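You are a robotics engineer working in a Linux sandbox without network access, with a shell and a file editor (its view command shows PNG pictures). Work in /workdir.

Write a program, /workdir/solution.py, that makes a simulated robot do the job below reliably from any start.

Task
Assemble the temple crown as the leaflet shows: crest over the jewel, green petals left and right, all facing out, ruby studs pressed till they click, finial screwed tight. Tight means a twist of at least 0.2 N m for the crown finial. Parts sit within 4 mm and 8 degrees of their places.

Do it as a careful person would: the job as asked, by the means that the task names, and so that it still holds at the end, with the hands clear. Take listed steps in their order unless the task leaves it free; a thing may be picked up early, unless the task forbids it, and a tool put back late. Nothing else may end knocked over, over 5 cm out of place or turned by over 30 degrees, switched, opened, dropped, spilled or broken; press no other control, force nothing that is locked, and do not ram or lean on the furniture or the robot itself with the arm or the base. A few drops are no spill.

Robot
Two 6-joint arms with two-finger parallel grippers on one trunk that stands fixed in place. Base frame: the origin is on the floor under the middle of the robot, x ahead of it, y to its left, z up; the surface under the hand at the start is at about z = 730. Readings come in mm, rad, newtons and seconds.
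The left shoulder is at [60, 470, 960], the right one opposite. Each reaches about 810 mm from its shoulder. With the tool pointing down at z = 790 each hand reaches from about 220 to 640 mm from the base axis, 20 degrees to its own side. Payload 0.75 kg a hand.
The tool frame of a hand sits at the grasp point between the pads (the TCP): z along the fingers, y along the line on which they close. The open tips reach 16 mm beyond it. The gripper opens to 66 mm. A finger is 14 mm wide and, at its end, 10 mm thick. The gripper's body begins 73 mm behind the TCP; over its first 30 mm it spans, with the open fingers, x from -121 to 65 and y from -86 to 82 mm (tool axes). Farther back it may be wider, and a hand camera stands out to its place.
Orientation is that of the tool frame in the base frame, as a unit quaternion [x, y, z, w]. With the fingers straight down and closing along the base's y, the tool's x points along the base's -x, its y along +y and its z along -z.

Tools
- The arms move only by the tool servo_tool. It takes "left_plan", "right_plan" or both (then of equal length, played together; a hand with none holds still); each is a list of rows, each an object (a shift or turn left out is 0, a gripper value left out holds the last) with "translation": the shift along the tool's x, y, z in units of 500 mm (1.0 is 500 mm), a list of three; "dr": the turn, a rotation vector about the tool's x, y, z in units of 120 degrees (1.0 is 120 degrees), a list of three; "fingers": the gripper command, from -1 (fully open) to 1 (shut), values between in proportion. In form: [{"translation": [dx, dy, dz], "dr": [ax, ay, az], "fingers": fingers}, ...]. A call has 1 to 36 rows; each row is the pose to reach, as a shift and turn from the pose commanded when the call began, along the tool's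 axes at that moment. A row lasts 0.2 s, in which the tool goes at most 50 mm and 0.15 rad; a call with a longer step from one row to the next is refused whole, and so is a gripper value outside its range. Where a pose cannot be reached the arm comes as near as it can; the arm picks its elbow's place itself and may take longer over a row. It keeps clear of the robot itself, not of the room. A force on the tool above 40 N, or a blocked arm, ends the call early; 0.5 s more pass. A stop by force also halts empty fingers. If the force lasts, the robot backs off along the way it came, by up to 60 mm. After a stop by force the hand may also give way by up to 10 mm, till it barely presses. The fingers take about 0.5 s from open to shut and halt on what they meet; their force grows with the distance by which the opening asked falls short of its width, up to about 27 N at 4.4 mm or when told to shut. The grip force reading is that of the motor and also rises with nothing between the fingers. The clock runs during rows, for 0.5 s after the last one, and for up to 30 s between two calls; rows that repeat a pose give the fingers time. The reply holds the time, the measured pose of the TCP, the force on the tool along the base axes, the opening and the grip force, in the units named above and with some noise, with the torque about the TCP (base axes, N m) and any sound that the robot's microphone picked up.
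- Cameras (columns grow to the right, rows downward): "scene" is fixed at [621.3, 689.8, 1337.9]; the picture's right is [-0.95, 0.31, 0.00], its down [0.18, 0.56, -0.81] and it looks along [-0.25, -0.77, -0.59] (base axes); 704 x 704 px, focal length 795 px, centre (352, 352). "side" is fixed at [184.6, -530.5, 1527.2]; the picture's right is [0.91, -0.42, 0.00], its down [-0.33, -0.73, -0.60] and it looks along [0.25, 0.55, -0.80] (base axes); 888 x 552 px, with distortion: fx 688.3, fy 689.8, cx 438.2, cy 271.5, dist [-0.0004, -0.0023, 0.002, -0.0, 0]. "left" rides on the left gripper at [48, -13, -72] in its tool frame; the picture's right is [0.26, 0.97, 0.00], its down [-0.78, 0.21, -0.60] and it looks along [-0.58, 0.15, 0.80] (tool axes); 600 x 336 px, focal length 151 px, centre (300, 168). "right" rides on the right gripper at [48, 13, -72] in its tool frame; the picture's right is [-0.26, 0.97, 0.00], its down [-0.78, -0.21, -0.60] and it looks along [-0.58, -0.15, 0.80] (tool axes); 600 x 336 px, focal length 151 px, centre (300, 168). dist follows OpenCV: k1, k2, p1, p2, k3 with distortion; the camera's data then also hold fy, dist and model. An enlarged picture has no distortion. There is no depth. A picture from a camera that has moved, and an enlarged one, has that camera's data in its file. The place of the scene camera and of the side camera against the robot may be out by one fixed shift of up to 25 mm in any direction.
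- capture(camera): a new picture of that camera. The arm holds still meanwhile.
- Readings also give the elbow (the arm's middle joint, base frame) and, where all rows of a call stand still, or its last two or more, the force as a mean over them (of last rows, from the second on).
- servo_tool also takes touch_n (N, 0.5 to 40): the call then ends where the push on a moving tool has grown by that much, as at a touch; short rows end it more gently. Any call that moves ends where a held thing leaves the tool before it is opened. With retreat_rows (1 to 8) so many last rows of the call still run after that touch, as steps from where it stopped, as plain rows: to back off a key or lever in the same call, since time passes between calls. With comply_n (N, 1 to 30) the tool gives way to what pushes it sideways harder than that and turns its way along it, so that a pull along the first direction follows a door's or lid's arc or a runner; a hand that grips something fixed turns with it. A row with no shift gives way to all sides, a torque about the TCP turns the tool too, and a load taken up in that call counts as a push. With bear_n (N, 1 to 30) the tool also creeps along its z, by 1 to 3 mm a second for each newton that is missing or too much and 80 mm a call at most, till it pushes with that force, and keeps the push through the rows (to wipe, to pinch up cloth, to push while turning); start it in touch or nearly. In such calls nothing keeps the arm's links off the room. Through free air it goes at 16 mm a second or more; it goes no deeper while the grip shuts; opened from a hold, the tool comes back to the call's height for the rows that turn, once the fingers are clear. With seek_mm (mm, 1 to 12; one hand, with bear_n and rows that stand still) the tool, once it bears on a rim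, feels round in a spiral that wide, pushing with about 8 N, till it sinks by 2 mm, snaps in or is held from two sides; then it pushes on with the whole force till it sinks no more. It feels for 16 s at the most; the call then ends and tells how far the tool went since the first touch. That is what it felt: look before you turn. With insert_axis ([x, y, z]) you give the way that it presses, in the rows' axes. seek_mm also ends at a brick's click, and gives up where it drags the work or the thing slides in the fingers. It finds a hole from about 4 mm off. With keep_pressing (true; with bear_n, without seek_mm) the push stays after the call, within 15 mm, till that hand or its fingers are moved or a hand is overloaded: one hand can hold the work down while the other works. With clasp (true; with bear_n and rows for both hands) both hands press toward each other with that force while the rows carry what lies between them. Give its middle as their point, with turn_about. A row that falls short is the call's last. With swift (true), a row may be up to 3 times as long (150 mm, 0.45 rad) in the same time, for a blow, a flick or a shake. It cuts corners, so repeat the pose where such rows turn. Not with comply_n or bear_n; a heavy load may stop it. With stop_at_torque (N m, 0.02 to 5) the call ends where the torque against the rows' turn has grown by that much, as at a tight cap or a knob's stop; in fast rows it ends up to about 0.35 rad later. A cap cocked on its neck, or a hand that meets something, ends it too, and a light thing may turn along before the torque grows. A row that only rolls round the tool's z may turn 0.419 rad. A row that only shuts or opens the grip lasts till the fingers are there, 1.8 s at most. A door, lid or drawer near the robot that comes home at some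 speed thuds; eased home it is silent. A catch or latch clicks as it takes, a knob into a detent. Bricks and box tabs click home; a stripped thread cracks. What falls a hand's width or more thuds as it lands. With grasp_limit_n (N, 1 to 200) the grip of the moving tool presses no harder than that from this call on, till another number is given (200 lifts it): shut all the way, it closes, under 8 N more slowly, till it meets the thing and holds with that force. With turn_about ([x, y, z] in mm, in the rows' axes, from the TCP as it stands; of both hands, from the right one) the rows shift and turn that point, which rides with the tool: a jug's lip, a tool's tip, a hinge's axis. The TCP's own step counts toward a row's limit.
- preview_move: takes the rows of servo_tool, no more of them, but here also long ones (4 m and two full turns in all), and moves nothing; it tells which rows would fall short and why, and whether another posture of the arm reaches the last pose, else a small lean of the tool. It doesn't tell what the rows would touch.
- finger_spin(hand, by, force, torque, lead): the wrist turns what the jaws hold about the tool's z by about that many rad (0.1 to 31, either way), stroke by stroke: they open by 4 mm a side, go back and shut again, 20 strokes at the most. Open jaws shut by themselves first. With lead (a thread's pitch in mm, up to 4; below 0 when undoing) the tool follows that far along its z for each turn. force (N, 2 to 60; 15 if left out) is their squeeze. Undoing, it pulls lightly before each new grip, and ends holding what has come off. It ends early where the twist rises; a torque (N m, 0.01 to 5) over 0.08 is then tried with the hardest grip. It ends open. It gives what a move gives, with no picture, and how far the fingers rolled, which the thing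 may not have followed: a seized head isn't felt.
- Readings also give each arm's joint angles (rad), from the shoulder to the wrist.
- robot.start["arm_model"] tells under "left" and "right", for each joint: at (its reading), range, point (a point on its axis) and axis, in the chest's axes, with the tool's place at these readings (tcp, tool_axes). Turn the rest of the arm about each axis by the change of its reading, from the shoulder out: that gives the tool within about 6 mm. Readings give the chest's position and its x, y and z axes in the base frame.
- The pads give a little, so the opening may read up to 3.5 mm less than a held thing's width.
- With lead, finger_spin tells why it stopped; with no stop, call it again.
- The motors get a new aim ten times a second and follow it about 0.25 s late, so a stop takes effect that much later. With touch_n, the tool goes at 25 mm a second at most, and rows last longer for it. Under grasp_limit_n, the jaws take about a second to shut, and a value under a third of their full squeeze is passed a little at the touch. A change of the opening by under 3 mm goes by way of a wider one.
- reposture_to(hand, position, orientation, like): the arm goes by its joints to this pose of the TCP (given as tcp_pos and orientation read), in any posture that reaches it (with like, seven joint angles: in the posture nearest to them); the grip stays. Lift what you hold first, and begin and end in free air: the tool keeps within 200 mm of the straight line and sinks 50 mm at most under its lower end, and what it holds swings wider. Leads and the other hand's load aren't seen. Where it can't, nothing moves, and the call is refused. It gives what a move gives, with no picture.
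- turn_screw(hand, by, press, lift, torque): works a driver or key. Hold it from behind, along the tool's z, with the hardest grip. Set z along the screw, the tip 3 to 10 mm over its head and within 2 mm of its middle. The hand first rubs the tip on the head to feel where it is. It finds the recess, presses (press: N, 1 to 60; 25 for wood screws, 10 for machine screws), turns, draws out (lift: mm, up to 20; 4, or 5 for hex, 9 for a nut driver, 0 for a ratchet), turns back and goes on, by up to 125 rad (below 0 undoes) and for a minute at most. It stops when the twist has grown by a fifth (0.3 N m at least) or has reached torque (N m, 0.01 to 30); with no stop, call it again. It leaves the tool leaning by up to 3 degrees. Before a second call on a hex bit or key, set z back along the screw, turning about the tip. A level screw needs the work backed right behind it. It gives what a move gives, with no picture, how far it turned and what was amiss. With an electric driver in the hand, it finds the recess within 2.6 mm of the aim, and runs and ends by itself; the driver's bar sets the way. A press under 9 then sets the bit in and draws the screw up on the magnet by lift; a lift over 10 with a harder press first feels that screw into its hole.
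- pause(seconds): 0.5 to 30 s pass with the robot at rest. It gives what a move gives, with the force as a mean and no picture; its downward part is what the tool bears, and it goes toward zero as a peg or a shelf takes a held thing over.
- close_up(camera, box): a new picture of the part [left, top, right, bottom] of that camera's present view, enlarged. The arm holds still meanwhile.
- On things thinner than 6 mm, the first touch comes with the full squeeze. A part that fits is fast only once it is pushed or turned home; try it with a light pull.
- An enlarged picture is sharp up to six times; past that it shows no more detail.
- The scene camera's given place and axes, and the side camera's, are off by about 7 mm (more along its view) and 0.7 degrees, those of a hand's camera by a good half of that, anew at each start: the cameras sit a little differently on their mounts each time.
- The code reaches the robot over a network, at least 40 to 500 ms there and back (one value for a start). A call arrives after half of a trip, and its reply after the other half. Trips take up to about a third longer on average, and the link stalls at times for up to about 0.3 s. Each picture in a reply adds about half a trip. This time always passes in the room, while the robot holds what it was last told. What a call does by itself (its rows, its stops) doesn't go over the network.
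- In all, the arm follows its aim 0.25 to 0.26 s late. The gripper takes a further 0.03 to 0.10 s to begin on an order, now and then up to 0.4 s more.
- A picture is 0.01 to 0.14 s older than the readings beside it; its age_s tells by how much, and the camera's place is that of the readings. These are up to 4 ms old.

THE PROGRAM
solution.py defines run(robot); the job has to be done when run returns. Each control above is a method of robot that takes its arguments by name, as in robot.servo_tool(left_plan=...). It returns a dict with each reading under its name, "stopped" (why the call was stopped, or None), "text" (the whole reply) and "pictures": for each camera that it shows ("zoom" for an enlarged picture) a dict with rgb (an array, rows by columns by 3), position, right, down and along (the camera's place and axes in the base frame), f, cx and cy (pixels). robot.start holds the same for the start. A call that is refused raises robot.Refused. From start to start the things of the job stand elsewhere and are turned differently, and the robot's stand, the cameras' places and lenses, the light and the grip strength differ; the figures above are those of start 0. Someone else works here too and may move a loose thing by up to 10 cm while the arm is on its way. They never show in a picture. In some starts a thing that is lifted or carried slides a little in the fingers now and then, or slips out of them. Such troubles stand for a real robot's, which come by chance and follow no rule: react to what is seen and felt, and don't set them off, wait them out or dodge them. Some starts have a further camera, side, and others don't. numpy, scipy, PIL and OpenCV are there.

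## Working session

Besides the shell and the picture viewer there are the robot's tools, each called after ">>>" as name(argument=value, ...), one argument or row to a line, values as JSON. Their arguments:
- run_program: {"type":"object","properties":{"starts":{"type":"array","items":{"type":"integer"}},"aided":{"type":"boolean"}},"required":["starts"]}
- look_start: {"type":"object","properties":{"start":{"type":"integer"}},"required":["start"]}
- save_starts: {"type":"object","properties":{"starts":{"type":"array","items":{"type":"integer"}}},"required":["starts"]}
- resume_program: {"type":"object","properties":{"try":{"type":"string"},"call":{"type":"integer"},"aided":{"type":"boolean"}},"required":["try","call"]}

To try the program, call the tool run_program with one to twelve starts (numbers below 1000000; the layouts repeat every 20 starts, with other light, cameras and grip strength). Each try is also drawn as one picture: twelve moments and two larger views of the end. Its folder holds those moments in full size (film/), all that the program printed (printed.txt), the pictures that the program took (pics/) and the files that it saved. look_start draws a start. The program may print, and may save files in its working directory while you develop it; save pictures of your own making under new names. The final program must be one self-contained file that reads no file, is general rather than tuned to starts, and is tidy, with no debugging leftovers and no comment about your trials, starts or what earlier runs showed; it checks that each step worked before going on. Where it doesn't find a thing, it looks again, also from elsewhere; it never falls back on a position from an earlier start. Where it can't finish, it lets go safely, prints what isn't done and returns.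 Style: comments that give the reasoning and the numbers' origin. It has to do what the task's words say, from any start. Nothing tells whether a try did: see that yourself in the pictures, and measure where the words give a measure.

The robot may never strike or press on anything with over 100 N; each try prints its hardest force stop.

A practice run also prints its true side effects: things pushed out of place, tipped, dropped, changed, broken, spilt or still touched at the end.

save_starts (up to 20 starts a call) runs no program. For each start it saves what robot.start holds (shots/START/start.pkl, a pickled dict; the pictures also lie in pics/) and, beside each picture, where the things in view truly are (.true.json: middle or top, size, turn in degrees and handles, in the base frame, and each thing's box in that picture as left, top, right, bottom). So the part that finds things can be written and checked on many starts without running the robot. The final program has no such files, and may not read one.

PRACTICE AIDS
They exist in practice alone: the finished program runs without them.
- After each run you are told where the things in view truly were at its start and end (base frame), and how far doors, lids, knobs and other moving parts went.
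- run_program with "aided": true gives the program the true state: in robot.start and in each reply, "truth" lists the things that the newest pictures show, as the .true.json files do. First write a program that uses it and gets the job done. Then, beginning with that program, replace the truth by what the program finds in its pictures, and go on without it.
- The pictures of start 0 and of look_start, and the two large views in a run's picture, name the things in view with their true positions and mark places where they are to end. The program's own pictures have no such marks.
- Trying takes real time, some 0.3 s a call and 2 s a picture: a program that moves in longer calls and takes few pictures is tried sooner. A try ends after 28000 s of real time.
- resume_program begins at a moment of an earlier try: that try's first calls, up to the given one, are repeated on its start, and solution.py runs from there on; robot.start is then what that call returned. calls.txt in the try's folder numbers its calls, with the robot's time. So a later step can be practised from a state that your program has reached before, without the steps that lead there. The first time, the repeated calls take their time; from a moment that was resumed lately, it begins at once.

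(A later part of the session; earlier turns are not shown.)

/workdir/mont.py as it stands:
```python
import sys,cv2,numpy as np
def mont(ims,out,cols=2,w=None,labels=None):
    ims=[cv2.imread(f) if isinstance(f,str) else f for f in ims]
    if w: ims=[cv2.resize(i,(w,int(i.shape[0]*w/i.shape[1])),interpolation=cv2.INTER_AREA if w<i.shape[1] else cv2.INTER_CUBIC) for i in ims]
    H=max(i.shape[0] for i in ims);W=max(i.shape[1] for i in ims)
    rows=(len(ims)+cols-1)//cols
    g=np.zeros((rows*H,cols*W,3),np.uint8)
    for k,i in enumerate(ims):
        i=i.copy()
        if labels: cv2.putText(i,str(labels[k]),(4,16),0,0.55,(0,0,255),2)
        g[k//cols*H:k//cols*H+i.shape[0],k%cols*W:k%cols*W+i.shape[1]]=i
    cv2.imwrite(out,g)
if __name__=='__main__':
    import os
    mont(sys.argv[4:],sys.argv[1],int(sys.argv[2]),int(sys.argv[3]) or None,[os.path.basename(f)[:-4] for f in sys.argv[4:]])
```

>>> run_program(
  starts=[0,19,1,14,20,39],
  aided=true,
)

```text
start 0: the program crashed; ended at 236 s after 205 calls; force stops 0; side effects: tc petal4 is still touched; picture: runs/013_start0/film.png
truly, at the start (base frame, mm): red petal middle [342.0, -176.0, 780.0], turned -90.0 degrees; green petal middle [342.0, -246.0, 780.0], turned -90.0 degrees; red petal middle [342.0, -316.0, 780.0], turned -90.0 degrees; red petal middle [412.0, -176.0, 780.0], turned -90.0 degrees; red petal middle [412.0, -246.0, 780.0], turned -90.0 degrees; green petal middle [412.0, -316.0, 780.0], turned -90.0 degrees; gold crest middle [492.0, -186.0, 791.0], turned -90.0 degrees; halo middle [567.0, -301.0, 828.0], turned -90.0 degrees; wide tier middle [447.0, 105.0, 773.0], turned -7.0 degrees; round tier middle [314.0, 336.0, 761.0], turned 153.0 degrees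; beaded ring middle [535.0, 222.0, 751.0], turned 102.0 degrees; small tier middle [493.0, 327.0, 758.0], turned 6.0 degrees; ruby stud middle [522.0, 24.0, 760.0], turned -90.0 degrees; ruby stud middle [522.0, -26.0, 760.0], turned -90.0 degrees; ruby stud middle [522.0, -76.0, 760.0], turned -90.0 degrees; ruby stud middle [572.0, 24.0, 760.0], turned -90.0 degrees
truly, at the end (base frame, mm): red petal middle [342.0, -176.0, 780.0], turned -90.0 degrees; green petal middle [342.0, -246.0, 780.0], turned -90.0 degrees; red petal middle [342.0, -316.0, 780.0], turned -90.0 degrees; red petal middle [412.0, -176.0, 780.0], turned -90.0 degrees; red petal middle [432.0, 9.0, 811.0], turned 135.0 degrees; green petal middle [412.0, -316.0, 780.0], turned -90.0 degrees; gold crest middle [340.0, -25.0, 807.0], turned -89.0 degrees; halo middle [567.0, -301.0, 828.0], turned -90.0 degrees; wide tier middle [447.0, 105.0, 773.0], turned -7.0 degrees; round tier middle [314.0, 336.0, 761.0], turned 153.0 degrees; beaded ring middle [535.0, 222.0, 751.0], turned 102.0 degrees; small tier middle [493.0, 327.0, 758.0], turned 5.0 degrees; ruby stud middle [522.0, 24.0, 760.0], turned -90.0 degrees; ruby stud middle [522.0, -26.0, 760.0], turned -90.0 degrees; ruby stud middle [522.0, -76.0, 760.0], turned -90.0 degrees; ruby stud middle [572.0, 24.0, 760.0], turned -90.0 degrees
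Traceback (most recent call last):
  File "solution.py", line 1514, in run
    carry(J,k,Place(b,slot(a),15,8)); checkpoint(J)
    ~~~~~^^^^^^^^^^^^^^^^^^^^^^^^^^^
  File "solution.py", line 1496, in carry
    J.take(A,t,g,a.turn[i,g]); J.put(A,t,b.place,b.turn[i,g])
                               ~~~~~^^^^^^^^^^^^^^^^^^^^^^^^^
  File "solution.py", line 1353, in put
    tip = self.enter(arm, thing, seat, place.depth)
  File "solution.py", line 1349, in enter
    raise Trouble(f"the {thing.kind.name} doesn't go in")
<run_path>.Trouble: the red petal doesn't go in

start 19: the program crashed; ended at 471 s after 355 calls; force stops 0; side effects: tc petal5 is still touched; picture: runs/013_start19/film.png
truly, at the start (base frame, mm): red petal middle [342.0, -176.0, 780.0], turned -90.0 degrees; green petal middle [342.0, -246.0, 780.0], turned -90.0 degrees; red petal middle [342.0, -316.0, 780.0], turned -90.0 degrees; red petal middle [412.0, -176.0, 780.0], turned -90.0 degrees; red petal middle [412.0, -246.0, 780.0], turned -90.0 degrees; green petal middle [412.0, -316.0, 780.0], turned -90.0 degrees; gold crest middle [492.0, -186.0, 791.0], turned -90.0 degrees; halo middle [567.0, -301.0, 828.0], turned -90.0 degrees; wide tier middle [344.0, 129.0, 773.0], turned 10.0 degrees; round tier middle [326.0, 244.0, 761.0], turned -88.0 degrees; beaded ring middle [447.0, 161.0, 751.0], turned 43.0 degrees; small tier middle [531.0, 160.0, 758.0], turned -16.0 degrees; ruby stud middle [522.0, 24.0, 760.0], turned -90.0 degrees; ruby stud middle [522.0, -26.0, 760.0], turned -90.0 degrees; ruby stud middle [522.0, -76.0, 760.0], turned -90.0 degrees; ruby stud middle [572.0, 24.0, 760.0], turned -90.0 degrees
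truly, at the end (base frame, mm): red petal middle [353.0, -62.0, 796.0], turned -47.0 degrees; green petal middle [342.0, -246.0, 780.0], turned -90.0 degrees; red petal middle [428.0, 9.0, 796.0], turned 133.0 degrees; red petal middle [426.0, -64.0, 796.0], turned 45.0 degrees; red petal middle [355.0, 12.0, 796.0], turned -136.0 degrees; green petal middle [393.0, 26.0, 808.0], turned 179.0 degrees; gold crest middle [339.0, -24.0, 807.0], turned -92.0 degrees; halo middle [567.0, -301.0, 828.0], turned -90.0 degrees; wide tier middle [344.0, 129.0, 773.0], turned 10.0 degrees; round tier middle [326.0, 244.0, 761.0], turned -88.0 degrees; beaded ring middle [447.0, 161.0, 751.0], turned 43.0 degrees; small tier middle [531.0, 160.0, 758.0], turned -16.0 degrees; ruby stud middle [522.0, 24.0, 760.0], turned -90.0 degrees; ruby stud middle [522.0, -26.0, 760.0], turned -90.0 degrees; ruby stud middle [522.0, -76.0, 760.0], turned -90.0 degrees; ruby stud middle [572.0, 24.0, 760.0], turned -90.0 degrees
Traceback (most recent call last):
  File "solution.py", line 1514, in run
    carry(J,k,Place(b,slot(a),15,8)); checkpoint(J)
    ~~~~~^^^^^^^^^^^^^^^^^^^^^^^^^^^
  File "solution.py", line 1496, in carry
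    J.take(A,t,g,a.turn[i,g]); J.put(A,t,b.place,b.turn[i,g])
                               ~~~~~^^^^^^^^^^^^^^^^^^^^^^^^^
  File "solution.py", line 1353, in put
    tip = self.enter(arm, thing, seat, place.depth)
  File "solution.py", line 1349, in enter
    raise Trouble(f"the {thing.kind.name} doesn't go in")
<run_path>.Trouble: the green petal doesn't go in

start 1: the program crashed; ended at 185 s after 115 calls; force stops 1, the hardest at 40 N; side effects: tc petal0 is still touched; picture: runs/013_start1/film.png
truly, at the start (base frame, mm): red petal middle [292.0, -126.0, 780.0], turned -90.0 degrees; green petal middle [292.0, -196.0, 780.0], turned -90.0 degrees; red petal middle [292.0, -266.0, 780.0], turned -90.0 degrees; red petal middle [362.0, -126.0, 780.0], turned -90.0 degrees; red petal middle [362.0, -196.0, 780.0], turned -90.0 degrees; green petal middle [362.0, -266.0, 780.0], turned -90.0 degrees; gold crest middle [442.0, -136.0, 791.0], turned -90.0 degrees; halo middle [517.0, -251.0, 828.0], turned -90.0 degrees; wide tier middle [347.0, 150.0, 773.0], turned 173.0 degrees; round tier middle [412.0, 263.0, 761.0], turned 126.0 degrees; beaded ring middle [491.0, 304.0, 751.0], turned -68.0 degrees; small tier middle [429.0, 443.0, 743.0], turned -76.0 degrees; ruby stud middle [472.0, 74.0, 760.0], turned -90.0 degrees; ruby stud middle [472.0, 24.0, 760.0], turned -90.0 degrees; ruby stud middle [472.0, -26.0, 760.0], turned -90.0 degrees; ruby stud middle [522.0, 74.0, 760.0], turned -90.0 degrees
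truly, at the end (base frame, mm): red petal middle [291.0, -113.0, 797.0], turned 93.0 degrees; green petal middle [292.0, -196.0, 780.0], turned -90.0 degrees; red petal middle [292.0, -266.0, 780.0], turned -90.0 degrees; red petal middle [362.0, -126.0, 780.0], turned -90.0 degrees; red petal middle [362.0, -196.0, 780.0], turned -90.0 degrees; green petal middle [362.0, -266.0, 780.0], turned -90.0 degrees; gold crest middle [290.0, 24.0, 807.0], turned -90.0 degrees; halo middle [517.0, -251.0, 828.0], turned -90.0 degrees; wide tier middle [347.0, 150.0, 773.0], turned 173.0 degrees; round tier middle [412.0, 263.0, 761.0], turned 126.0 degrees; beaded ring middle [491.0, 304.0, 751.0], turned -68.0 degrees; small tier middle [429.0, 443.0, 743.0], turned -76.0 degrees; ruby stud middle [472.0, 74.0, 760.0], turned -90.0 degrees; ruby stud middle [472.0, 24.0, 760.0], turned -90.0 degrees; ruby stud middle [472.0, -26.0, 760.0], turned -90.0 degrees; ruby stud middle [522.0, 74.0, 760.0], turned -90.0 degrees
Traceback (most recent call last):
  File "solution.py", line 1514, in run
    carry(J,k,Place(b,slot(a),15,8)); checkpoint(J)
    ~~~~~^^^^^^^^^^^^^^^^^^^^^^^^^^^
  File "solution.py", line 1496, in carry
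    J.take(A,t,g,a.turn[i,g]); J.put(A,t,b.place,b.turn[i,g])
                               ~~~~~^^^^^^^^^^^^^^^^^^^^^^^^^
  File "solution.py", line 1352, in put
    seat = self.line_up(arm, thing, place, turn)
  File "solution.py", line 1314, in line_up
    self.hover(arm, seated(), place.depth + 25)
    ~~~~~~~~~~^^^^^^^^^^^^^^^^^^^^^^^^^^^^^^^^^
  File "solution.py", line 1122, in hover
    self.travel(arm, arm.joints_for(shifted(T, self.clear_height(arm, T, least, opening) * Z)), opening)
    ~~~~~~~~~~~^^^^^^^^^^^^^^^^^^^^^^^^^^^^^^^^^^^^^^^^^^^^^^^^^^^^^^^^^^^^^^^^^^^^^^^^^^^^^^^^^^^^^^^^^
  File "solution.py", line 1117, in travel
    raise Trouble(f"the {arm.side} arm was stopped on its way")
<run_path>.Trouble: the left arm was stopped on its way

start 14: the program crashed; ended at 306 s after 240 calls; force stops 0; side effects: tc petal3 is still touched; picture: runs/013_start14/film.png
truly, at the start (base frame, mm): red petal middle [342.0, -126.0, 780.0], turned -90.0 degrees; green petal middle [342.0, -196.0, 780.0], turned -90.0 degrees; red petal middle [342.0, -266.0, 780.0], turned -90.0 degrees; red petal middle [412.0, -126.0, 780.0], turned -90.0 degrees; red petal middle [412.0, -196.0, 780.0], turned -90.0 degrees; green petal middle [412.0, -266.0, 780.0], turned -90.0 degrees; gold crest middle [492.0, -136.0, 791.0], turned -90.0 degrees; halo middle [567.0, -251.0, 828.0], turned -90.0 degrees; wide tier middle [381.0, 284.0, 773.0], turned -105.0 degrees; round tier middle [423.0, 476.0, 746.0], turned -153.0 degrees; beaded ring middle [583.0, 235.0, 751.0], turned 116.0 degrees; small tier middle [299.0, 380.0, 758.0], turned -93.0 degrees; ruby stud middle [522.0, 74.0, 760.0], turned -90.0 degrees; ruby stud middle [522.0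, 24.0, 760.0], turned -90.0 degrees; ruby stud middle [522.0, -26.0, 760.0], turned -90.0 degrees; ruby stud middle [572.0, 74.0, 760.0], turned -90.0 degrees
truly, at the end (base frame, mm): red petal middle [429.0, 60.0, 796.0], turned 136.0 degrees; green petal middle [342.0, -196.0, 780.0], turned -90.0 degrees; red petal middle [342.0, -266.0, 780.0], turned -90.0 degrees; red petal middle [359.0, 60.0, 811.0], turned -135.0 degrees; red petal middle [412.0, -196.0, 780.0], turned -90.0 degrees; green petal middle [412.0, -266.0, 780.0], turned -90.0 degrees; gold crest middle [340.0, 23.0, 807.0], turned -90.0 degrees; halo middle [567.0, -251.0, 828.0], turned -90.0 degrees; wide tier middle [381.0, 284.0, 773.0], turned -105.0 degrees; round tier middle [423.0, 476.0, 746.0], turned -153.0 degrees; beaded ring middle [583.0, 235.0, 751.0], turned 116.0 degrees; small tier middle [299.0, 380.0, 758.0], turned -93.0 degrees; ruby stud middle [522.0, 74.0, 760.0], turned -90.0 degrees; ruby stud middle [522.0, 24.0, 760.0], turned -90.0 degrees; ruby stud middle [522.0, -26.0, 760.0], turned -90.0 degrees; ruby stud middle [572.0, 74.0, 760.0], turned -90.0 degrees
Traceback (most recent call last):
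  File "solution.py", line 1514, in run
    carry(J,k,Place(b,slot(a),15,8)); checkpoint(J)
    ~~~~~^^^^^^^^^^^^^^^^^^^^^^^^^^^
  File "solution.py", line 1496, in carry
    J.take(A,t,g,a.turn[i,g]); J.put(A,t,b.place,b.turn[i,g])
                               ~~~~~^^^^^^^^^^^^^^^^^^^^^^^^^
  File "solution.py", line 1353, in put
    tip = self.enter(arm, thing, seat, place.depth)
  File "solution.py", line 1349, in enter
    raise Trouble(f"the {thing.kind.name} doesn't go in")
<run_path>.Trouble: the red petal doesn't go in

start 20: the program crashed; ended at 221 s after 198 calls; force stops 0; side effects: tc dome is still touched; tc stone0 is still touched; picture: runs/013_start20/film.png
truly, at the start (base frame, mm): red petal middle [342.0, -176.0, 780.0], turned -90.0 degrees; green petal middle [342.0, -246.0, 780.0], turned -90.0 degrees; red petal middle [342.0, -316.0, 780.0], turned -90.0 degrees; red petal middle [412.0, -176.0, 780.0], turned -90.0 degrees; red petal middle [412.0, -246.0, 780.0], turned -90.0 degrees; green petal middle [412.0, -316.0, 780.0], turned -90.0 degrees; gold crest middle [492.0, -186.0, 791.0], turned -90.0 degrees; halo middle [567.0, -301.0, 828.0], turned -90.0 degrees; wide tier middle [447.0, 105.0, 773.0], turned -7.0 degrees; round tier middle [314.0, 336.0, 761.0], turned 153.0 degrees; beaded ring middle [535.0, 222.0, 751.0], turned 102.0 degrees; small tier middle [493.0, 327.0, 758.0], turned 6.0 degrees; ruby stud middle [522.0, 24.0, 760.0], turned -90.0 degrees; ruby stud middle [522.0, -26.0, 760.0], turned -90.0 degrees; ruby stud middle [522.0, -76.0, 760.0], turned -90.0 degrees; ruby stud middle [572.0, 24.0, 760.0], turned -90.0 degrees
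truly, at the end (base frame, mm): red petal middle [342.0, -176.0, 780.0], turned -90.0 degrees; green petal middle [342.0, -246.0, 780.0], turned -90.0 degrees; red petal middle [342.0, -316.0, 780.0], turned -90.0 degrees; red petal middle [412.0, -176.0, 780.0], turned -90.0 degrees; red petal middle [412.0, -246.0, 780.0], turned -90.0 degrees; green petal middle [412.0, -316.0, 780.0], turned -90.0 degrees; gold crest middle [492.0, -186.0, 791.0], turned -90.0 degrees; halo middle [567.0, -301.0, 828.0], turned -90.0 degrees; wide tier middle [393.0, -28.0, 809.0], turned 4.0 degrees; round tier middle [314.0, 336.0, 761.0], turned 153.0 degrees; beaded ring middle [535.0, 222.0, 751.0], turned 102.0 degrees; small tier middle [493.0, 327.0, 758.0], turned 6.0 degrees; ruby stud middle [396.0, 0.0, 829.0], turned -138.0 degrees; ruby stud middle [522.0, -26.0, 760.0], turned -90.0 degrees; ruby stud middle [522.0, -76.0, 760.0], turned -90.0 degrees; ruby stud middle [572.0, 24.0, 760.0], turned -90.0 degrees
Traceback (most recent call last):
  File "solution.py", line 1516, in run
    for p in STUD_HOLES[:6 if start<20 else 2]: carry(J,STUD,Place(w,pose(p),7,32)); checkpoint(J)
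                                                ~~~~~^^^^^^^^^^^^^^^^^^^^^^^^^^^^^^
  File "solution.py", line 1496, in carry
    J.take(A,t,g,a.turn[i,g]); J.put(A,t,b.place,b.turn[i,g])
                               ~~~~~^^^^^^^^^^^^^^^^^^^^^^^^^
  File "solution.py", line 1353, in put
    tip = self.enter(arm, thing, seat, place.depth)
  File "solution.py", line 1349, in enter
    raise Trouble(f"the {thing.kind.name} doesn't go in")
<run_path>.Trouble: the ruby stud doesn't go in

start 39: the program crashed; ended at 204 s after 150 calls; force stops 0; side effects: tc dome is still touched; tc stone2 is still touched; picture: runs/013_start39/film.png
truly, at the start (base frame, mm): red petal middle [342.0, -176.0, 780.0], turned -90.0 degrees; green petal middle [342.0, -246.0, 780.0], turned -90.0 degrees; red petal middle [342.0, -316.0, 780.0], turned -90.0 degrees; red petal middle [412.0, -176.0, 780.0], turned -90.0 degrees; red petal middle [412.0, -246.0, 780.0], turned -90.0 degrees; green petal middle [412.0, -316.0, 780.0], turned -90.0 degrees; gold crest middle [492.0, -186.0, 791.0], turned -90.0 degrees; halo middle [567.0, -301.0, 828.0], turned -90.0 degrees; wide tier middle [344.0, 129.0, 773.0], turned 10.0 degrees; round tier middle [326.0, 244.0, 761.0], turned -88.0 degrees; beaded ring middle [447.0, 161.0, 751.0], turned 43.0 degrees; small tier middle [531.0, 160.0, 758.0], turned -16.0 degrees; ruby stud middle [522.0, 24.0, 760.0], turned -90.0 degrees; ruby stud middle [522.0, -26.0, 760.0], turned -90.0 degrees; ruby stud middle [522.0, -76.0, 760.0], turned -90.0 degrees; ruby stud middle [572.0, 24.0, 760.0], turned -90.0 degrees
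truly, at the end (base frame, mm): red petal middle [342.0, -176.0, 780.0], turned -90.0 degrees; green petal middle [342.0, -246.0, 780.0], turned -90.0 degrees; red petal middle [342.0, -316.0, 780.0], turned -90.0 degrees; red petal middle [412.0, -176.0, 780.0], turned -90.0 degrees; red petal middle [412.0, -246.0, 780.0], turned -90.0 degrees; green petal middle [412.0, -316.0, 780.0], turned -90.0 degrees; gold crest middle [492.0, -186.0, 791.0], turned -90.0 degrees; halo middle [567.0, -301.0, 828.0], turned -90.0 degrees; wide tier middle [393.0, -26.0, 809.0], turned 121.0 degrees; round tier middle [326.0, 244.0, 761.0], turned -88.0 degrees; beaded ring middle [447.0, 161.0, 751.0], turned 43.0 degrees; small tier middle [531.0, 160.0, 758.0], turned -16.0 degrees; ruby stud middle [522.0, 24.0, 760.0], turned -90.0 degrees; ruby stud middle [522.0, -26.0, 760.0], turned -90.0 degrees; ruby stud middle [370.0, -13.0, 833.0], turned -162.0 degrees; ruby stud middle [572.0, 24.0, 760.0], turned -90.0 degrees
Traceback (most recent call last):
  File "solution.py", line 1516, in run
    for p in STUD_HOLES[:6 if start<20 else 2]: carry(J,STUD,Place(w,pose(p),7,32)); checkpoint(J)
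                                                ~~~~~^^^^^^^^^^^^^^^^^^^^^^^^^^^^^^
  File "solution.py", line 1496, in carry
    J.take(A,t,g,a.turn[i,g]); J.put(A,t,b.place,b.turn[i,g])
                               ~~~~~^^^^^^^^^^^^^^^^^^^^^^^^^
  File "solution.py", line 1353, in put
    tip = self.enter(arm, thing, seat, place.depth)
  File "solution.py", line 1349, in enter
    raise Trouble(f"the {thing.kind.name} doesn't go in")
<run_path>.Trouble: the ruby stud doesn't go in
```

```bash
cd /workdir; for s in 0 14; do echo "--- $s"; tac runs/013_start$s/log.txt | sed '/==/q' | tac | cut -c1-150 | head -24; done; echo; tail -32 runs/013_start1/log.txt | cut -c1-150 | grep -v "settle"
```

```text
--- 0
[121 144] == red petal [ 0.63 52.71 36.26] -> [37.31 37.27 36.24] L 1.0 lean 30
[125 158]   fit red petal 1 v 156 0.92 [-0.23 -0.2  -0.5 ] [ 0.26 -0.59 -0.21]
[128 164]   settle [3.17 1.3  0.94] -> [-1.11  0.73 -2.4 ] in 2 turn [ 0.07 -0.04  0.14]
[129 164]   fit red petal 1 v 137 0.87 [-0.5  -0.29 -0.18] [-0.36  0.22  0.13]
[132 167]   settle [-0.4  -1.15  2.9 ] -> [ 0.25  0.14 -0.18] in 2 turn [ 0.3  -0.47 -0.09]
[133 168]   grip 0 w 2.8 f 26.9 moved [0.31 0.11 0.2 ]
[138 174]   settle [-1.79 -0.02 -0.28] -> [-1.79 -0.02 -0.28] in 0 turn [ 0.71 -0.15 -0.36]
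[141 174]   fit base 3 v 807 0.71 [-0.9   0.38 -0.13] [-0.1  -0.03  0.69]
[141 174]   fit red petal 3 v 323 0.83 [-0.06 -0.5  -0.07] [ 0.53  0.04 -0.28]
[146 179]   settle [-1.01  1.1  -0.91] -> [ 0.   -0.47 -2.06] in 3 turn [ 0.11 -0.7  -0.47]
[148 181]   sink to 11 False [ 0.72 -1.39 12.37] in 2 F [-0.3, 1.9, 5.3]
[152 184]   settle [ 0.04  0.6  -2.52] -> [-0.38 -0.43 -0.01] in 2 turn [ 0.16 -0.18 -0.23]
[153 186]   sink to 11 False [ 1.7  -0.83 15.76] in 1 F [-0.1, 1.2, 1.5]
[159 191]   settle [-0.36 -1.17  2.53] -> [ 0.34  0.27 -2.15] in 4 turn [-0.05  0.19  0.14]
[161 193]   sink to 11 False [ 2.81 -0.32 12.99] in 2 F [-1.0, 0.1, 8.2]
[167 198]   settle [ 2.42  2.13 -2.93] -> [-0.47 -0.88 -1.69] in 4 turn [ 0.16 -0.32 -0.48]
[168 199]   sink to 11 False [-0.75 -3.76 15.39] in 1 F [0.5, -0.9, 2.4]
[173 204]   settle [-1.52 -3.91  2.46] -> [-0.21  0.1   0.47] in 3 turn [ 0.16 -0.02  0.  ]
[175 206]   sink to 11 False [ 1.05  0.32 12.59] in 2 F [-3.0, 2.1, 5.8]
[179 210]   settle [2.44 1.48 1.22] -> [-0.67 -0.14 -1.33] in 2 turn [-0.18  0.42  0.49]
[180 211]   sink to 11 False [ 0.88 -2.42 14.32] in 1 F [-1.8, 3.5, 4.6]
[184 214]   settle [-0.98 -1.07 -1.77] -> [0.55 0.07 0.35] in 2 turn [0.01 0.05 0.18]
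[185 216]   sink to 11 False [ 3.19  0.45 14.9 ] in 1 F [-0.4, 0.9, 1.6]
[191 221]   settle [2.81 1.17 2.42] -> [ 0.84 -1.29  2.44] in 4 turn [-0.47 -0.12  0.23]
--- 14
[155 205] == red petal [  20. -150.   20.] -> [-37.19  36.14  36.02] R 4.3 lean 23
[159 214]   fit red petal 1 v 144 0.68 [ 0.05  0.15 -0.33] [-0.55  0.03  0.17]
[161 217]   settle [-1.22 -2.17 -1.91] -> [ 0.1   0.87 -0.48] in 1 turn [ 0.31  0.46 -0.26]
[162 217]   fit red petal 1 v 141 0.73 [ 0.13  0.2  -0.39] [ 0.97  0.08 -0.05]
[164 220]   settle [-0.04  2.03  2.4 ] -> [-0.75 -0.11 -0.51] in 1 turn [-0.31 -0.33  0.89]
[165 222]   grip 0 w 2.8 f 32.4 moved [ 0.19 -0.88  0.12]
[171 233]   settle [ 4.96 -2.46  0.04] -> [-0.29 -0.74 -2.3 ] in 1 turn [-0.63 -0.08  0.34]
[173 233]   fit base 2 v 867 0.66 [ 0.61 -0.03  0.17] [-0.01  0.01 -0.71]
[173 233]   fit red petal 2 v 214 0.7 [-0.96 -1.23  0.66] [-0.72  0.43  0.03]
[179 240]   settle [-1.16  0.12 -1.7 ] -> [-0.79  1.15  0.19] in 4 turn [-0.08 -0.1   0.47]
[180 241]   sink to 11 False [ 0.44  4.17 15.1 ] in 1 F [-0.4, 1.2, 2.0]
[186 247]   settle [0.12 2.05 0.67] -> [-0.64 -1.2  -1.62] in 4 turn [-0.65 -0.36  0.72]
[187 248]   sink to 11 False [ 0.53  1.34 16.37] in 1 F [0.6, -0.3, 2.0]
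[191 252]   settle [-1.07  0.93 -0.33] -> [ 0.44 -0.52 -1.26] in 2 turn [-0.01 -0.2   0.35]
[192 253]   sink to 11 False [ 2.47 -0.56 15.13] in 1 F [-1.8, -2.0, 1.5]
[198 259]   settle [ 3.64 -2.18 -2.16] -> [0.43 2.09 2.6 ] in 4 turn [ 0.53 -0.37  0.45]
[200 262]   sink to 11 False [-0.12  1.2  12.69] in 2 F [1.1, 0.4, 2.5]
[206 268]   settle [1.51 0.75 2.67] -> [0.14 1.51 1.47] in 4 turn [ 0.26 -0.21  0.29]
[208 270]   sink to 11 False [ 2.07  6.03 14.79] in 2 F [0.6, 0.8, 7.6]
[214 277]   settle [-1.38 -1.09 -2.88] -> [0.36 1.61 1.02] in 4 turn [ 0.2  -0.5   0.48]
[215 278]   sink to 11 False [ 1.71  2.44 17.62] in 1 F [0.1, 0.6, 1.8]
[219 283]   settle [1.67 3.3  8.16] -> [-0.07  0.32  0.87] in 2 turn [-0.25 -0.31  0.58]
[221 285]   sink to 11 False [ 1.49  2.88 12.89] in 2 F [-2.1, -3.3, 6.8]
[225 290]   settle [ 0.66 -1.91 -4.3 ] -> [-0.2   0.56  1.01] in 2 turn [-0.02 -0.2   0.34]

[55 87]   fit crest 3 v 440 0.77 [ 0.16 -0.85  0.42] [-0.19 -0.02  0.06]
[62 97]   sink to 11 True [-0.25 -0.02  9.89] in 2 F [0.4, 1.8, 2.0]
[65 101]   sink to -1 False [ 0.25  1.05 -0.31] in 3 F [-2.4, -3.8, 10.4]
[66 103]    press 4 [ 0.45  1.41 -0.07] F [-1.7, -5.9, 15.4] w 3.0
[67 104]    press 8 [ 0.77  1.57 -0.19] F [-1.3, -2.1, 18.9] w 3.0
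[69 107]   grip 11.0 w 11.1 f 0.0 moved [ 0.53 -0.27  0.13]
[72 110]   fit crest 1 v 94 0.87 [-0.17  0.57 -1.11] [ 0.88  0.05 -0.18]
[72 110]   truth [([290.0, 24.0, 807.0], -90.0, 0)] model [290.01  24.09 807.56] base [0.01 0.28] 0.07173476755977085
[72 110] checkpoint 72 
[72 110] == red petal [ -50. -150.   20.] -> [ -50. -150.   20.] R -0.3 lean 0
[75 119]   fit red petal 1 v 173 0.8 [0.28 0.19 0.22] [ 0.14 -0.52 -0.01]
[78 122]   fit red petal 1 v 167 0.78 [ 0.28 -0.24 -0.01] [ 0.12 -0.33  0.36]
[81 128]   grip 0 w 2.7 f 30.1 moved [-0.1  -0.15 -0.17]
[89 140]   fit red petal 3 v 315 0.92 [-0.39 -0.39 -0.54] [0.48 0.09 0.05]
[92 145]   sink to 11 True [-0.95 -0.6   9.9 ] in 1 F [0.5, -1.1, 1.8]
[95 149]   sink to -1 False [-0.35 -0.08 -0.2 ] in 3 F [-1.3, -3.9, 13.8]
[96 151]    press 4 [-0.1   0.3  -0.28] F [-1.2, -3.1, 18.5] w 2.7
[98 154]   grip 10.7 w 10.9 f 0.0 moved [1.06 1.44 0.14]
[101 157]   fit red petal 1 v 155 0.89 [-0.6   0.45 -0.7 ] [0.51 0.04 0.51]
[101 157]   truth [([291.0, -125.0, 780.0], 90.0, 0)] model [ 292.  -126.   780.5] base [0.01 0.28] 0.07173476755977085
[101 157] == red petal [ -50. -150.   20.] -> [36.73 37.02 36.14] L 3.6 lean 30
[105 168]   fit red petal 1 v 155 0.8 [1.12 0.84 0.15] [ 0.05 -1.92  3.39]
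[109 173]   fit red petal 1 v 117 0.58 [ 2.6  -2.   -0.17] [-1.   -2.76  4.11]
[112 178]   grip 0 w 2.9 f 30.2 moved [-1.63 -0.84  0.32]
[115 185]    !! servo_tool stopped in row 4 (left hand): the force on the tool passed its limit at 40 N (the readings are from after the stop); the co
```

```bash
cd /workdir && ls runs/013_start1/film | tail -5; python3 mont.py v/a.png 2 800 $(ls runs/013_start1/film/* | tail -2)
```

```text
07_99s.png
08_119s.png
09_145s.png
10_168s.png
11_185s.png
```

View /workdir/v/a.png

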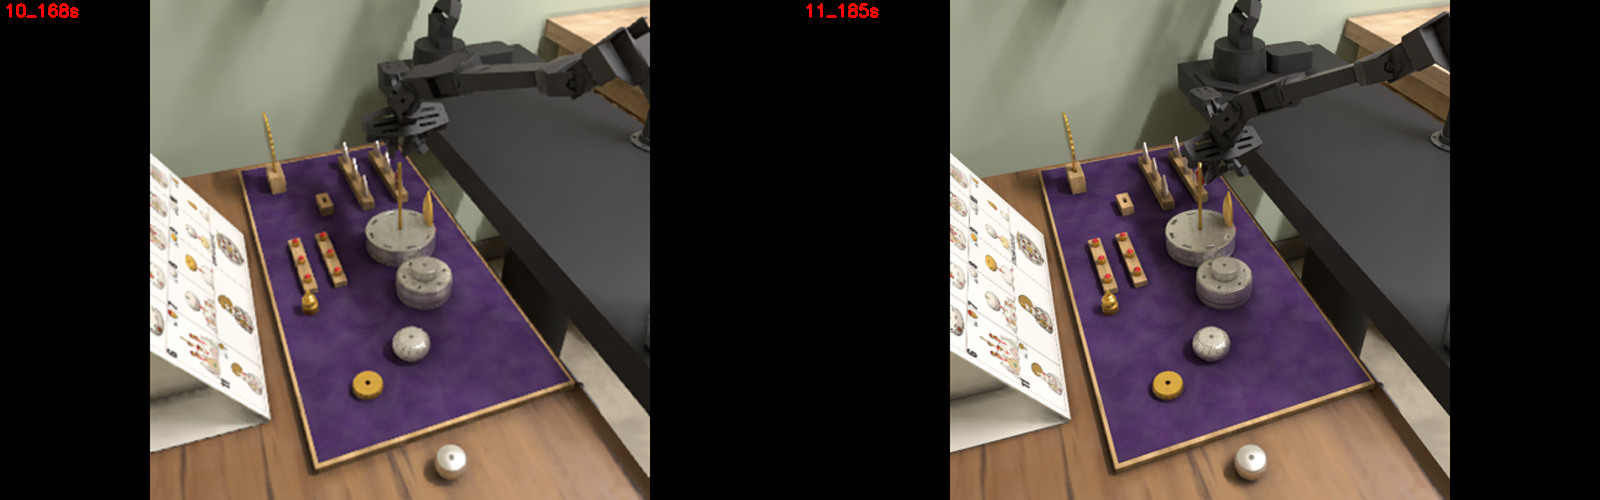

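```bash
cd /workdir && grep '!!' runs/013_start1/log.txt | tail -1 | cut -c1-900; tail -3 runs/013_start1/calls.txt; ls runs/013_start1; for s in 20 39; do echo "--- $s"; sed -n '/== wide/,$p' runs/013_start$s/log.txt | cut -c1-150 | head -34; done
```

```text
[115 185]    !! servo_tool stopped in row 4 (left hand): the force on the tool passed its limit at 40 N (the readings are from after the stop); the commanded pose is now the measured one ['stopped in row 4 (left hand): the force on the tool passed its limit at 40 N (the readings are from after the stop); the commanded pose is now the measured one']
113 180.6 s servo_tool
114 181.8 s servo_tool
115 184.6 s servo_tool
calls.txt
ck_37.pkl
ck_72.pkl
film
film.png
log.txt
p0040_0_crest.pkl
p0043_0_crest.pkl
p0055_0_crest.pkl
p0055_1_crest.pkl
p0055_2_crest.pkl
p0072_0_crest.pkl
p0075_0_redpetal.pkl
p0078_0_redpetal.pkl
p0089_0_redpetal.pkl
p0089_1_redpetal.pkl
p0089_2_redpetal.pkl
p0101_0_redpetal.pkl
p0105_0_redpetal.pkl
p0109_0_redpetal.pkl
pics
printed.txt
solution.py
--- 20
[37 49] == wide tier [ 55. 131.   0.] -> [ 0.  0. 36.] L 0.6 lean 30
[40 55]   fit wide tier 1 v 256 0.56 [ 0.29 -0.74 -1.28] [ 0.16  0.23 -0.91]
[44 60]   settle [-1.67 -0.66 -1.21] -> [ 1.65 -0.41  2.12] in 3 turn [-0.06 -0.82 -0.16]
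[45 60]   fit wide tier 1 v 237 0.56 [ 0.26 -0.21  0.56] [-0.07 -0.13 -0.05]
[49 64]   settle [ 3.11 -3.2   8.34] -> [-0.58  0.49 -3.02] in 3 turn [ 0.34 -0.21 -0.22]
[50 65]   grip 0 w 40.1 f 32.1 moved [ 0.09 -0.09  0.09]
[57 72]   settle [ 0.3   1.22 -5.12] -> [ 1.51  0.62 -1.48] in 2 turn [ 0.31  0.12 -0.13]
[60 72]   fit base 3 v 257 0.75 [0.05 0.31 0.04] [ 0.03 -0.08 -0.1 ]
[60 72]   fit wide tier 3 v 430 0.49 [-0.09  0.4  -0.76] [-0.15 -0.13 -1.05]
[64 76]   settle [ 2.66  1.77 -1.82] -> [ 0.36  0.36 -0.07] in 2 turn [ 0.19 -0.26 -0.11]
[65 78]   sink to 131 False [  0.22  -1.38 135.63] in 1 F [1.8, -1.6, 0.3]
[69 81]   settle [-1.18 -0.83 -1.68] -> [-0.36  0.04 -2.37] in 2 turn [ 0.19 -0.26 -0.12]
[70 82]   sink to 131 False [  0.61  -0.28 134.35] in 1 F [2.2, -2.7, -0.5]
[76 88]   settle [ 0.66 -1.69  3.67] -> [-1.38  1.66 -3.04] in 4 turn [ 0.46  0.47 -0.21]
[77 88]   sink to 131 False [  2.68  -0.6  134.7 ] in 1 F [0.1, -1.4, 0.8]
[81 92]   settle [ 2.6   1.15 -3.61] -> [ 0.56  0.18 -1.19] in 2 turn [0.01 0.12 0.03]
[83 94]   sink to 131 False [ -0.78  -1.39 133.34] in 2 F [1.1, -0.9, 0.0]
[88 99]   settle [-1.93 -1.86  1.6 ] -> [ 0.49  0.21 -1.75] in 3 turn [ 0.35 -0.69 -0.51]
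[89 100]   sink to 131 False [  2.09   0.84 134.78] in 1 F [1.5, -1.8, 0.8]
[95 106]   settle [1.83 1.56 2.37] -> [-0.71 -0.2   0.71] in 4 turn [ 0.12 -0.11 -0.47]
[96 107]   sink to 131 True [  0.31  -0.73 131.24] in 1 F [1.0, -0.4, 1.1]
[109 126]   sink to -1 False [ 1.   -3.29  0.04] in 13 F [-1.0, 2.9, 6.2]
[110 128]    press 4 [ 1.12 -3.12 -0.13] F [-2.8, 4.3, 10.6] w 40.1
[112 130]   grip 48.1 w 47.9 f 0.1 moved [0.2 0.1 0.2]
[115 133]   fit wide tier 1 v 199 0.46 [-0.77 -0.85 -1.18] [0.04 1.74 0.47]
[115 133]   truth [([392.0, -27.0, 809.0], 4.0, 0)] model [391.97 -25.73 809.04] base [0.05 0.31] -0.1023190959243029
[115 133] checkpoint 115 
[115 133] == ruby stud [130.  50.  12.] -> [ 0.01 31.27 75.05] L 0.8 lean 30
[118 140]   fit ruby stud 1 v 89 0.54 [-0.02  0.13  0.53] [-0.65 -1.02  0.92]
[119 142]   settle [ 0.89 -0.42  1.89] -> [ 0.89 -0.42  1.89] in 0 turn [-0.32 -0.21 -0.03]
[120 142]   fit ruby stud 1 v 94 0.58 [-0.58  0.13  0.14] [-0.35 -0.1   1.83]
[123 146]   settle [0.95 0.31 1.87] -> [-0.33  0.78 -0.58] in 2 turn [-0.07  0.47  0.39]
[124 147]   grip 0 w 10.7 f 33.0 moved [ 0.09 -0.41  0.2 ]
[131 155]   settle [ 2.22 -1.98  4.83] -> [ 0.22  0.55 -2.14] in 2 turn [ 0.37 -0.1   0.04]
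--- 39
[38 56] == wide tier [-48. 155.   0.] -> [ 0.  0. 36.] L 0.6 lean 30
[41 66]   fit wide tier 1 v 203 0.5 [ 0.29  1.15 -1.68] [ 1.28 -0.38 -0.04]
[42 68]   settle [-0.03 -0.22  1.14] -> [-0.03 -0.22  1.14] in 0 turn [-0.36 -0.1  -0.24]
[43 68]   fit wide tier 1 v 207 0.5 [-0.44 -1.66 -0.71] [ 0.04  0.24 -1.23]
[45 72]   settle [ 0.09 -1.03  0.4 ] -> [-0.05 -0.79 -0.3 ] in 1 turn [-0.06  0.24 -0.23]
[46 73]   grip 0 w 40.0 f 26.8 moved [ 0.2  -0.21  0.  ]
[53 84]   settle [ 0.79  1.8  -4.42] -> [-0.    0.6  -4.98] in 2 turn [0.26 0.33 0.18]
[56 84]   fit base 3 v 491 0.86 [ 0.04  0.13 -0.03] [ 0.02 -0.   -0.12]
[56 84]   fit wide tier 3 v 290 0.39 [-0.64 -0.27  1.12] [-0.65  0.35  1.38]
[60 89]   settle [ 0.34 -1.05  1.18] -> [-0.01  0.69 -1.72] in 2 turn [0.09 0.14 0.25]
[62 92]   sink to 131 True [  0.25   0.25 129.68] in 2 F [2.1, -1.6, 0.3]
[64 95]   sink to -1 False [  0.34  -0.27 109.97] in 2 F [-0.2, -0.4, 1.1]
[65 96]    press 4 [ -1.87   0.94 102.73] F [1.8, -1.4, 0.4] w 40.0
[67 99]   grip 48.0 w 47.9 f 0.0 moved [-0.08  0.4  -0.18]
[70 102]   fit wide tier 1 v 140 0.55 [-4.52  0.68  2.72] [0.89 3.4  0.71]
[70 102]   truth [([392.0, -26.0, 809.0], 121.0, 0)] model [392.03 -25.89 808.97] base [0.04 0.13] -0.12042623330070973
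[70 102] checkpoint 70 
[70 102] == ruby stud [130. -50.  12.] -> [-26.78  15.66  74.98] R 0.3 lean 23
[74 116]   fit ruby stud 1 v 87 0.54 [0.33 0.11 0.15] [ 1.13 -0.54 -0.69]
[78 121]   settle [-1.58  1.79 -1.17] -> [ 0.63  0.01 -0.41] in 3 turn [-0.51 -0.28  0.11]
[79 121]   fit ruby stud 1 v 92 0.55 [-0.49 -0.29  0.9 ] [ 0.61 -2.19 -0.31]
[82 125]   settle [ 4.21 -0.4   3.61] -> [-0.77  0.29  0.78] in 2 turn [ 0.4   0.69 -0.84]
[83 126]   grip 0 w 10.9 f 26.9 moved [ 0.34  0.15 -0.  ]
[90 138]   settle [-2.35  2.16  2.57] -> [-0.07 -1.12 -1.73] in 2 turn [-0.68 -0.12  0.07]
[91 138]   fit base 1 v 215 0.56 [ 0.43 -0.28  0.01] [-0.01  0.03 -0.32]
[91 138]   fit ruby stud 1 v 62 0.83 [ 0.19 -0.24  1.19] [-2.12 -2.4  -0.05]
[94 142]   settle [0.27 1.34 0.72] -> [ 0.17  0.57 -0.79] in 1 turn [-0.08 -0.32  0.11]
[95 143]   sink to 3 False [1.16 1.17 6.65] in 1 F [0.0, 2.9, 7.7]
[101 150]   settle [-0.19 -1.39 -1.56] -> [ 0.33 -1.05 -1.11] in 4 turn [-0.25 -0.15 -0.04]
[102 151]   sink to 3 False [1.38 0.34 7.01] in 1 F [-0.5, 0.4, 4.4]
[107 156]   settle [-0.87  0.06 -1.01] -> [-0.62 -0.2  -1.64] in 3 turn [-0.12 -0.07 -0.03]
[108 158]   sink to 3 False [1.42 0.98 7.18] in 1 F [-0.1, 1.2, 4.0]
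[113 163]   settle [ 1.54 -1.22 -1.61] -> [-0.29  0.03 -1.25] in 3 turn [ 0.28  0.29 -0.21]
[114 164]   sink to 3 False [-1.65  0.03  7.02] in 1 F [1.1, 1.7, 7.5]
```

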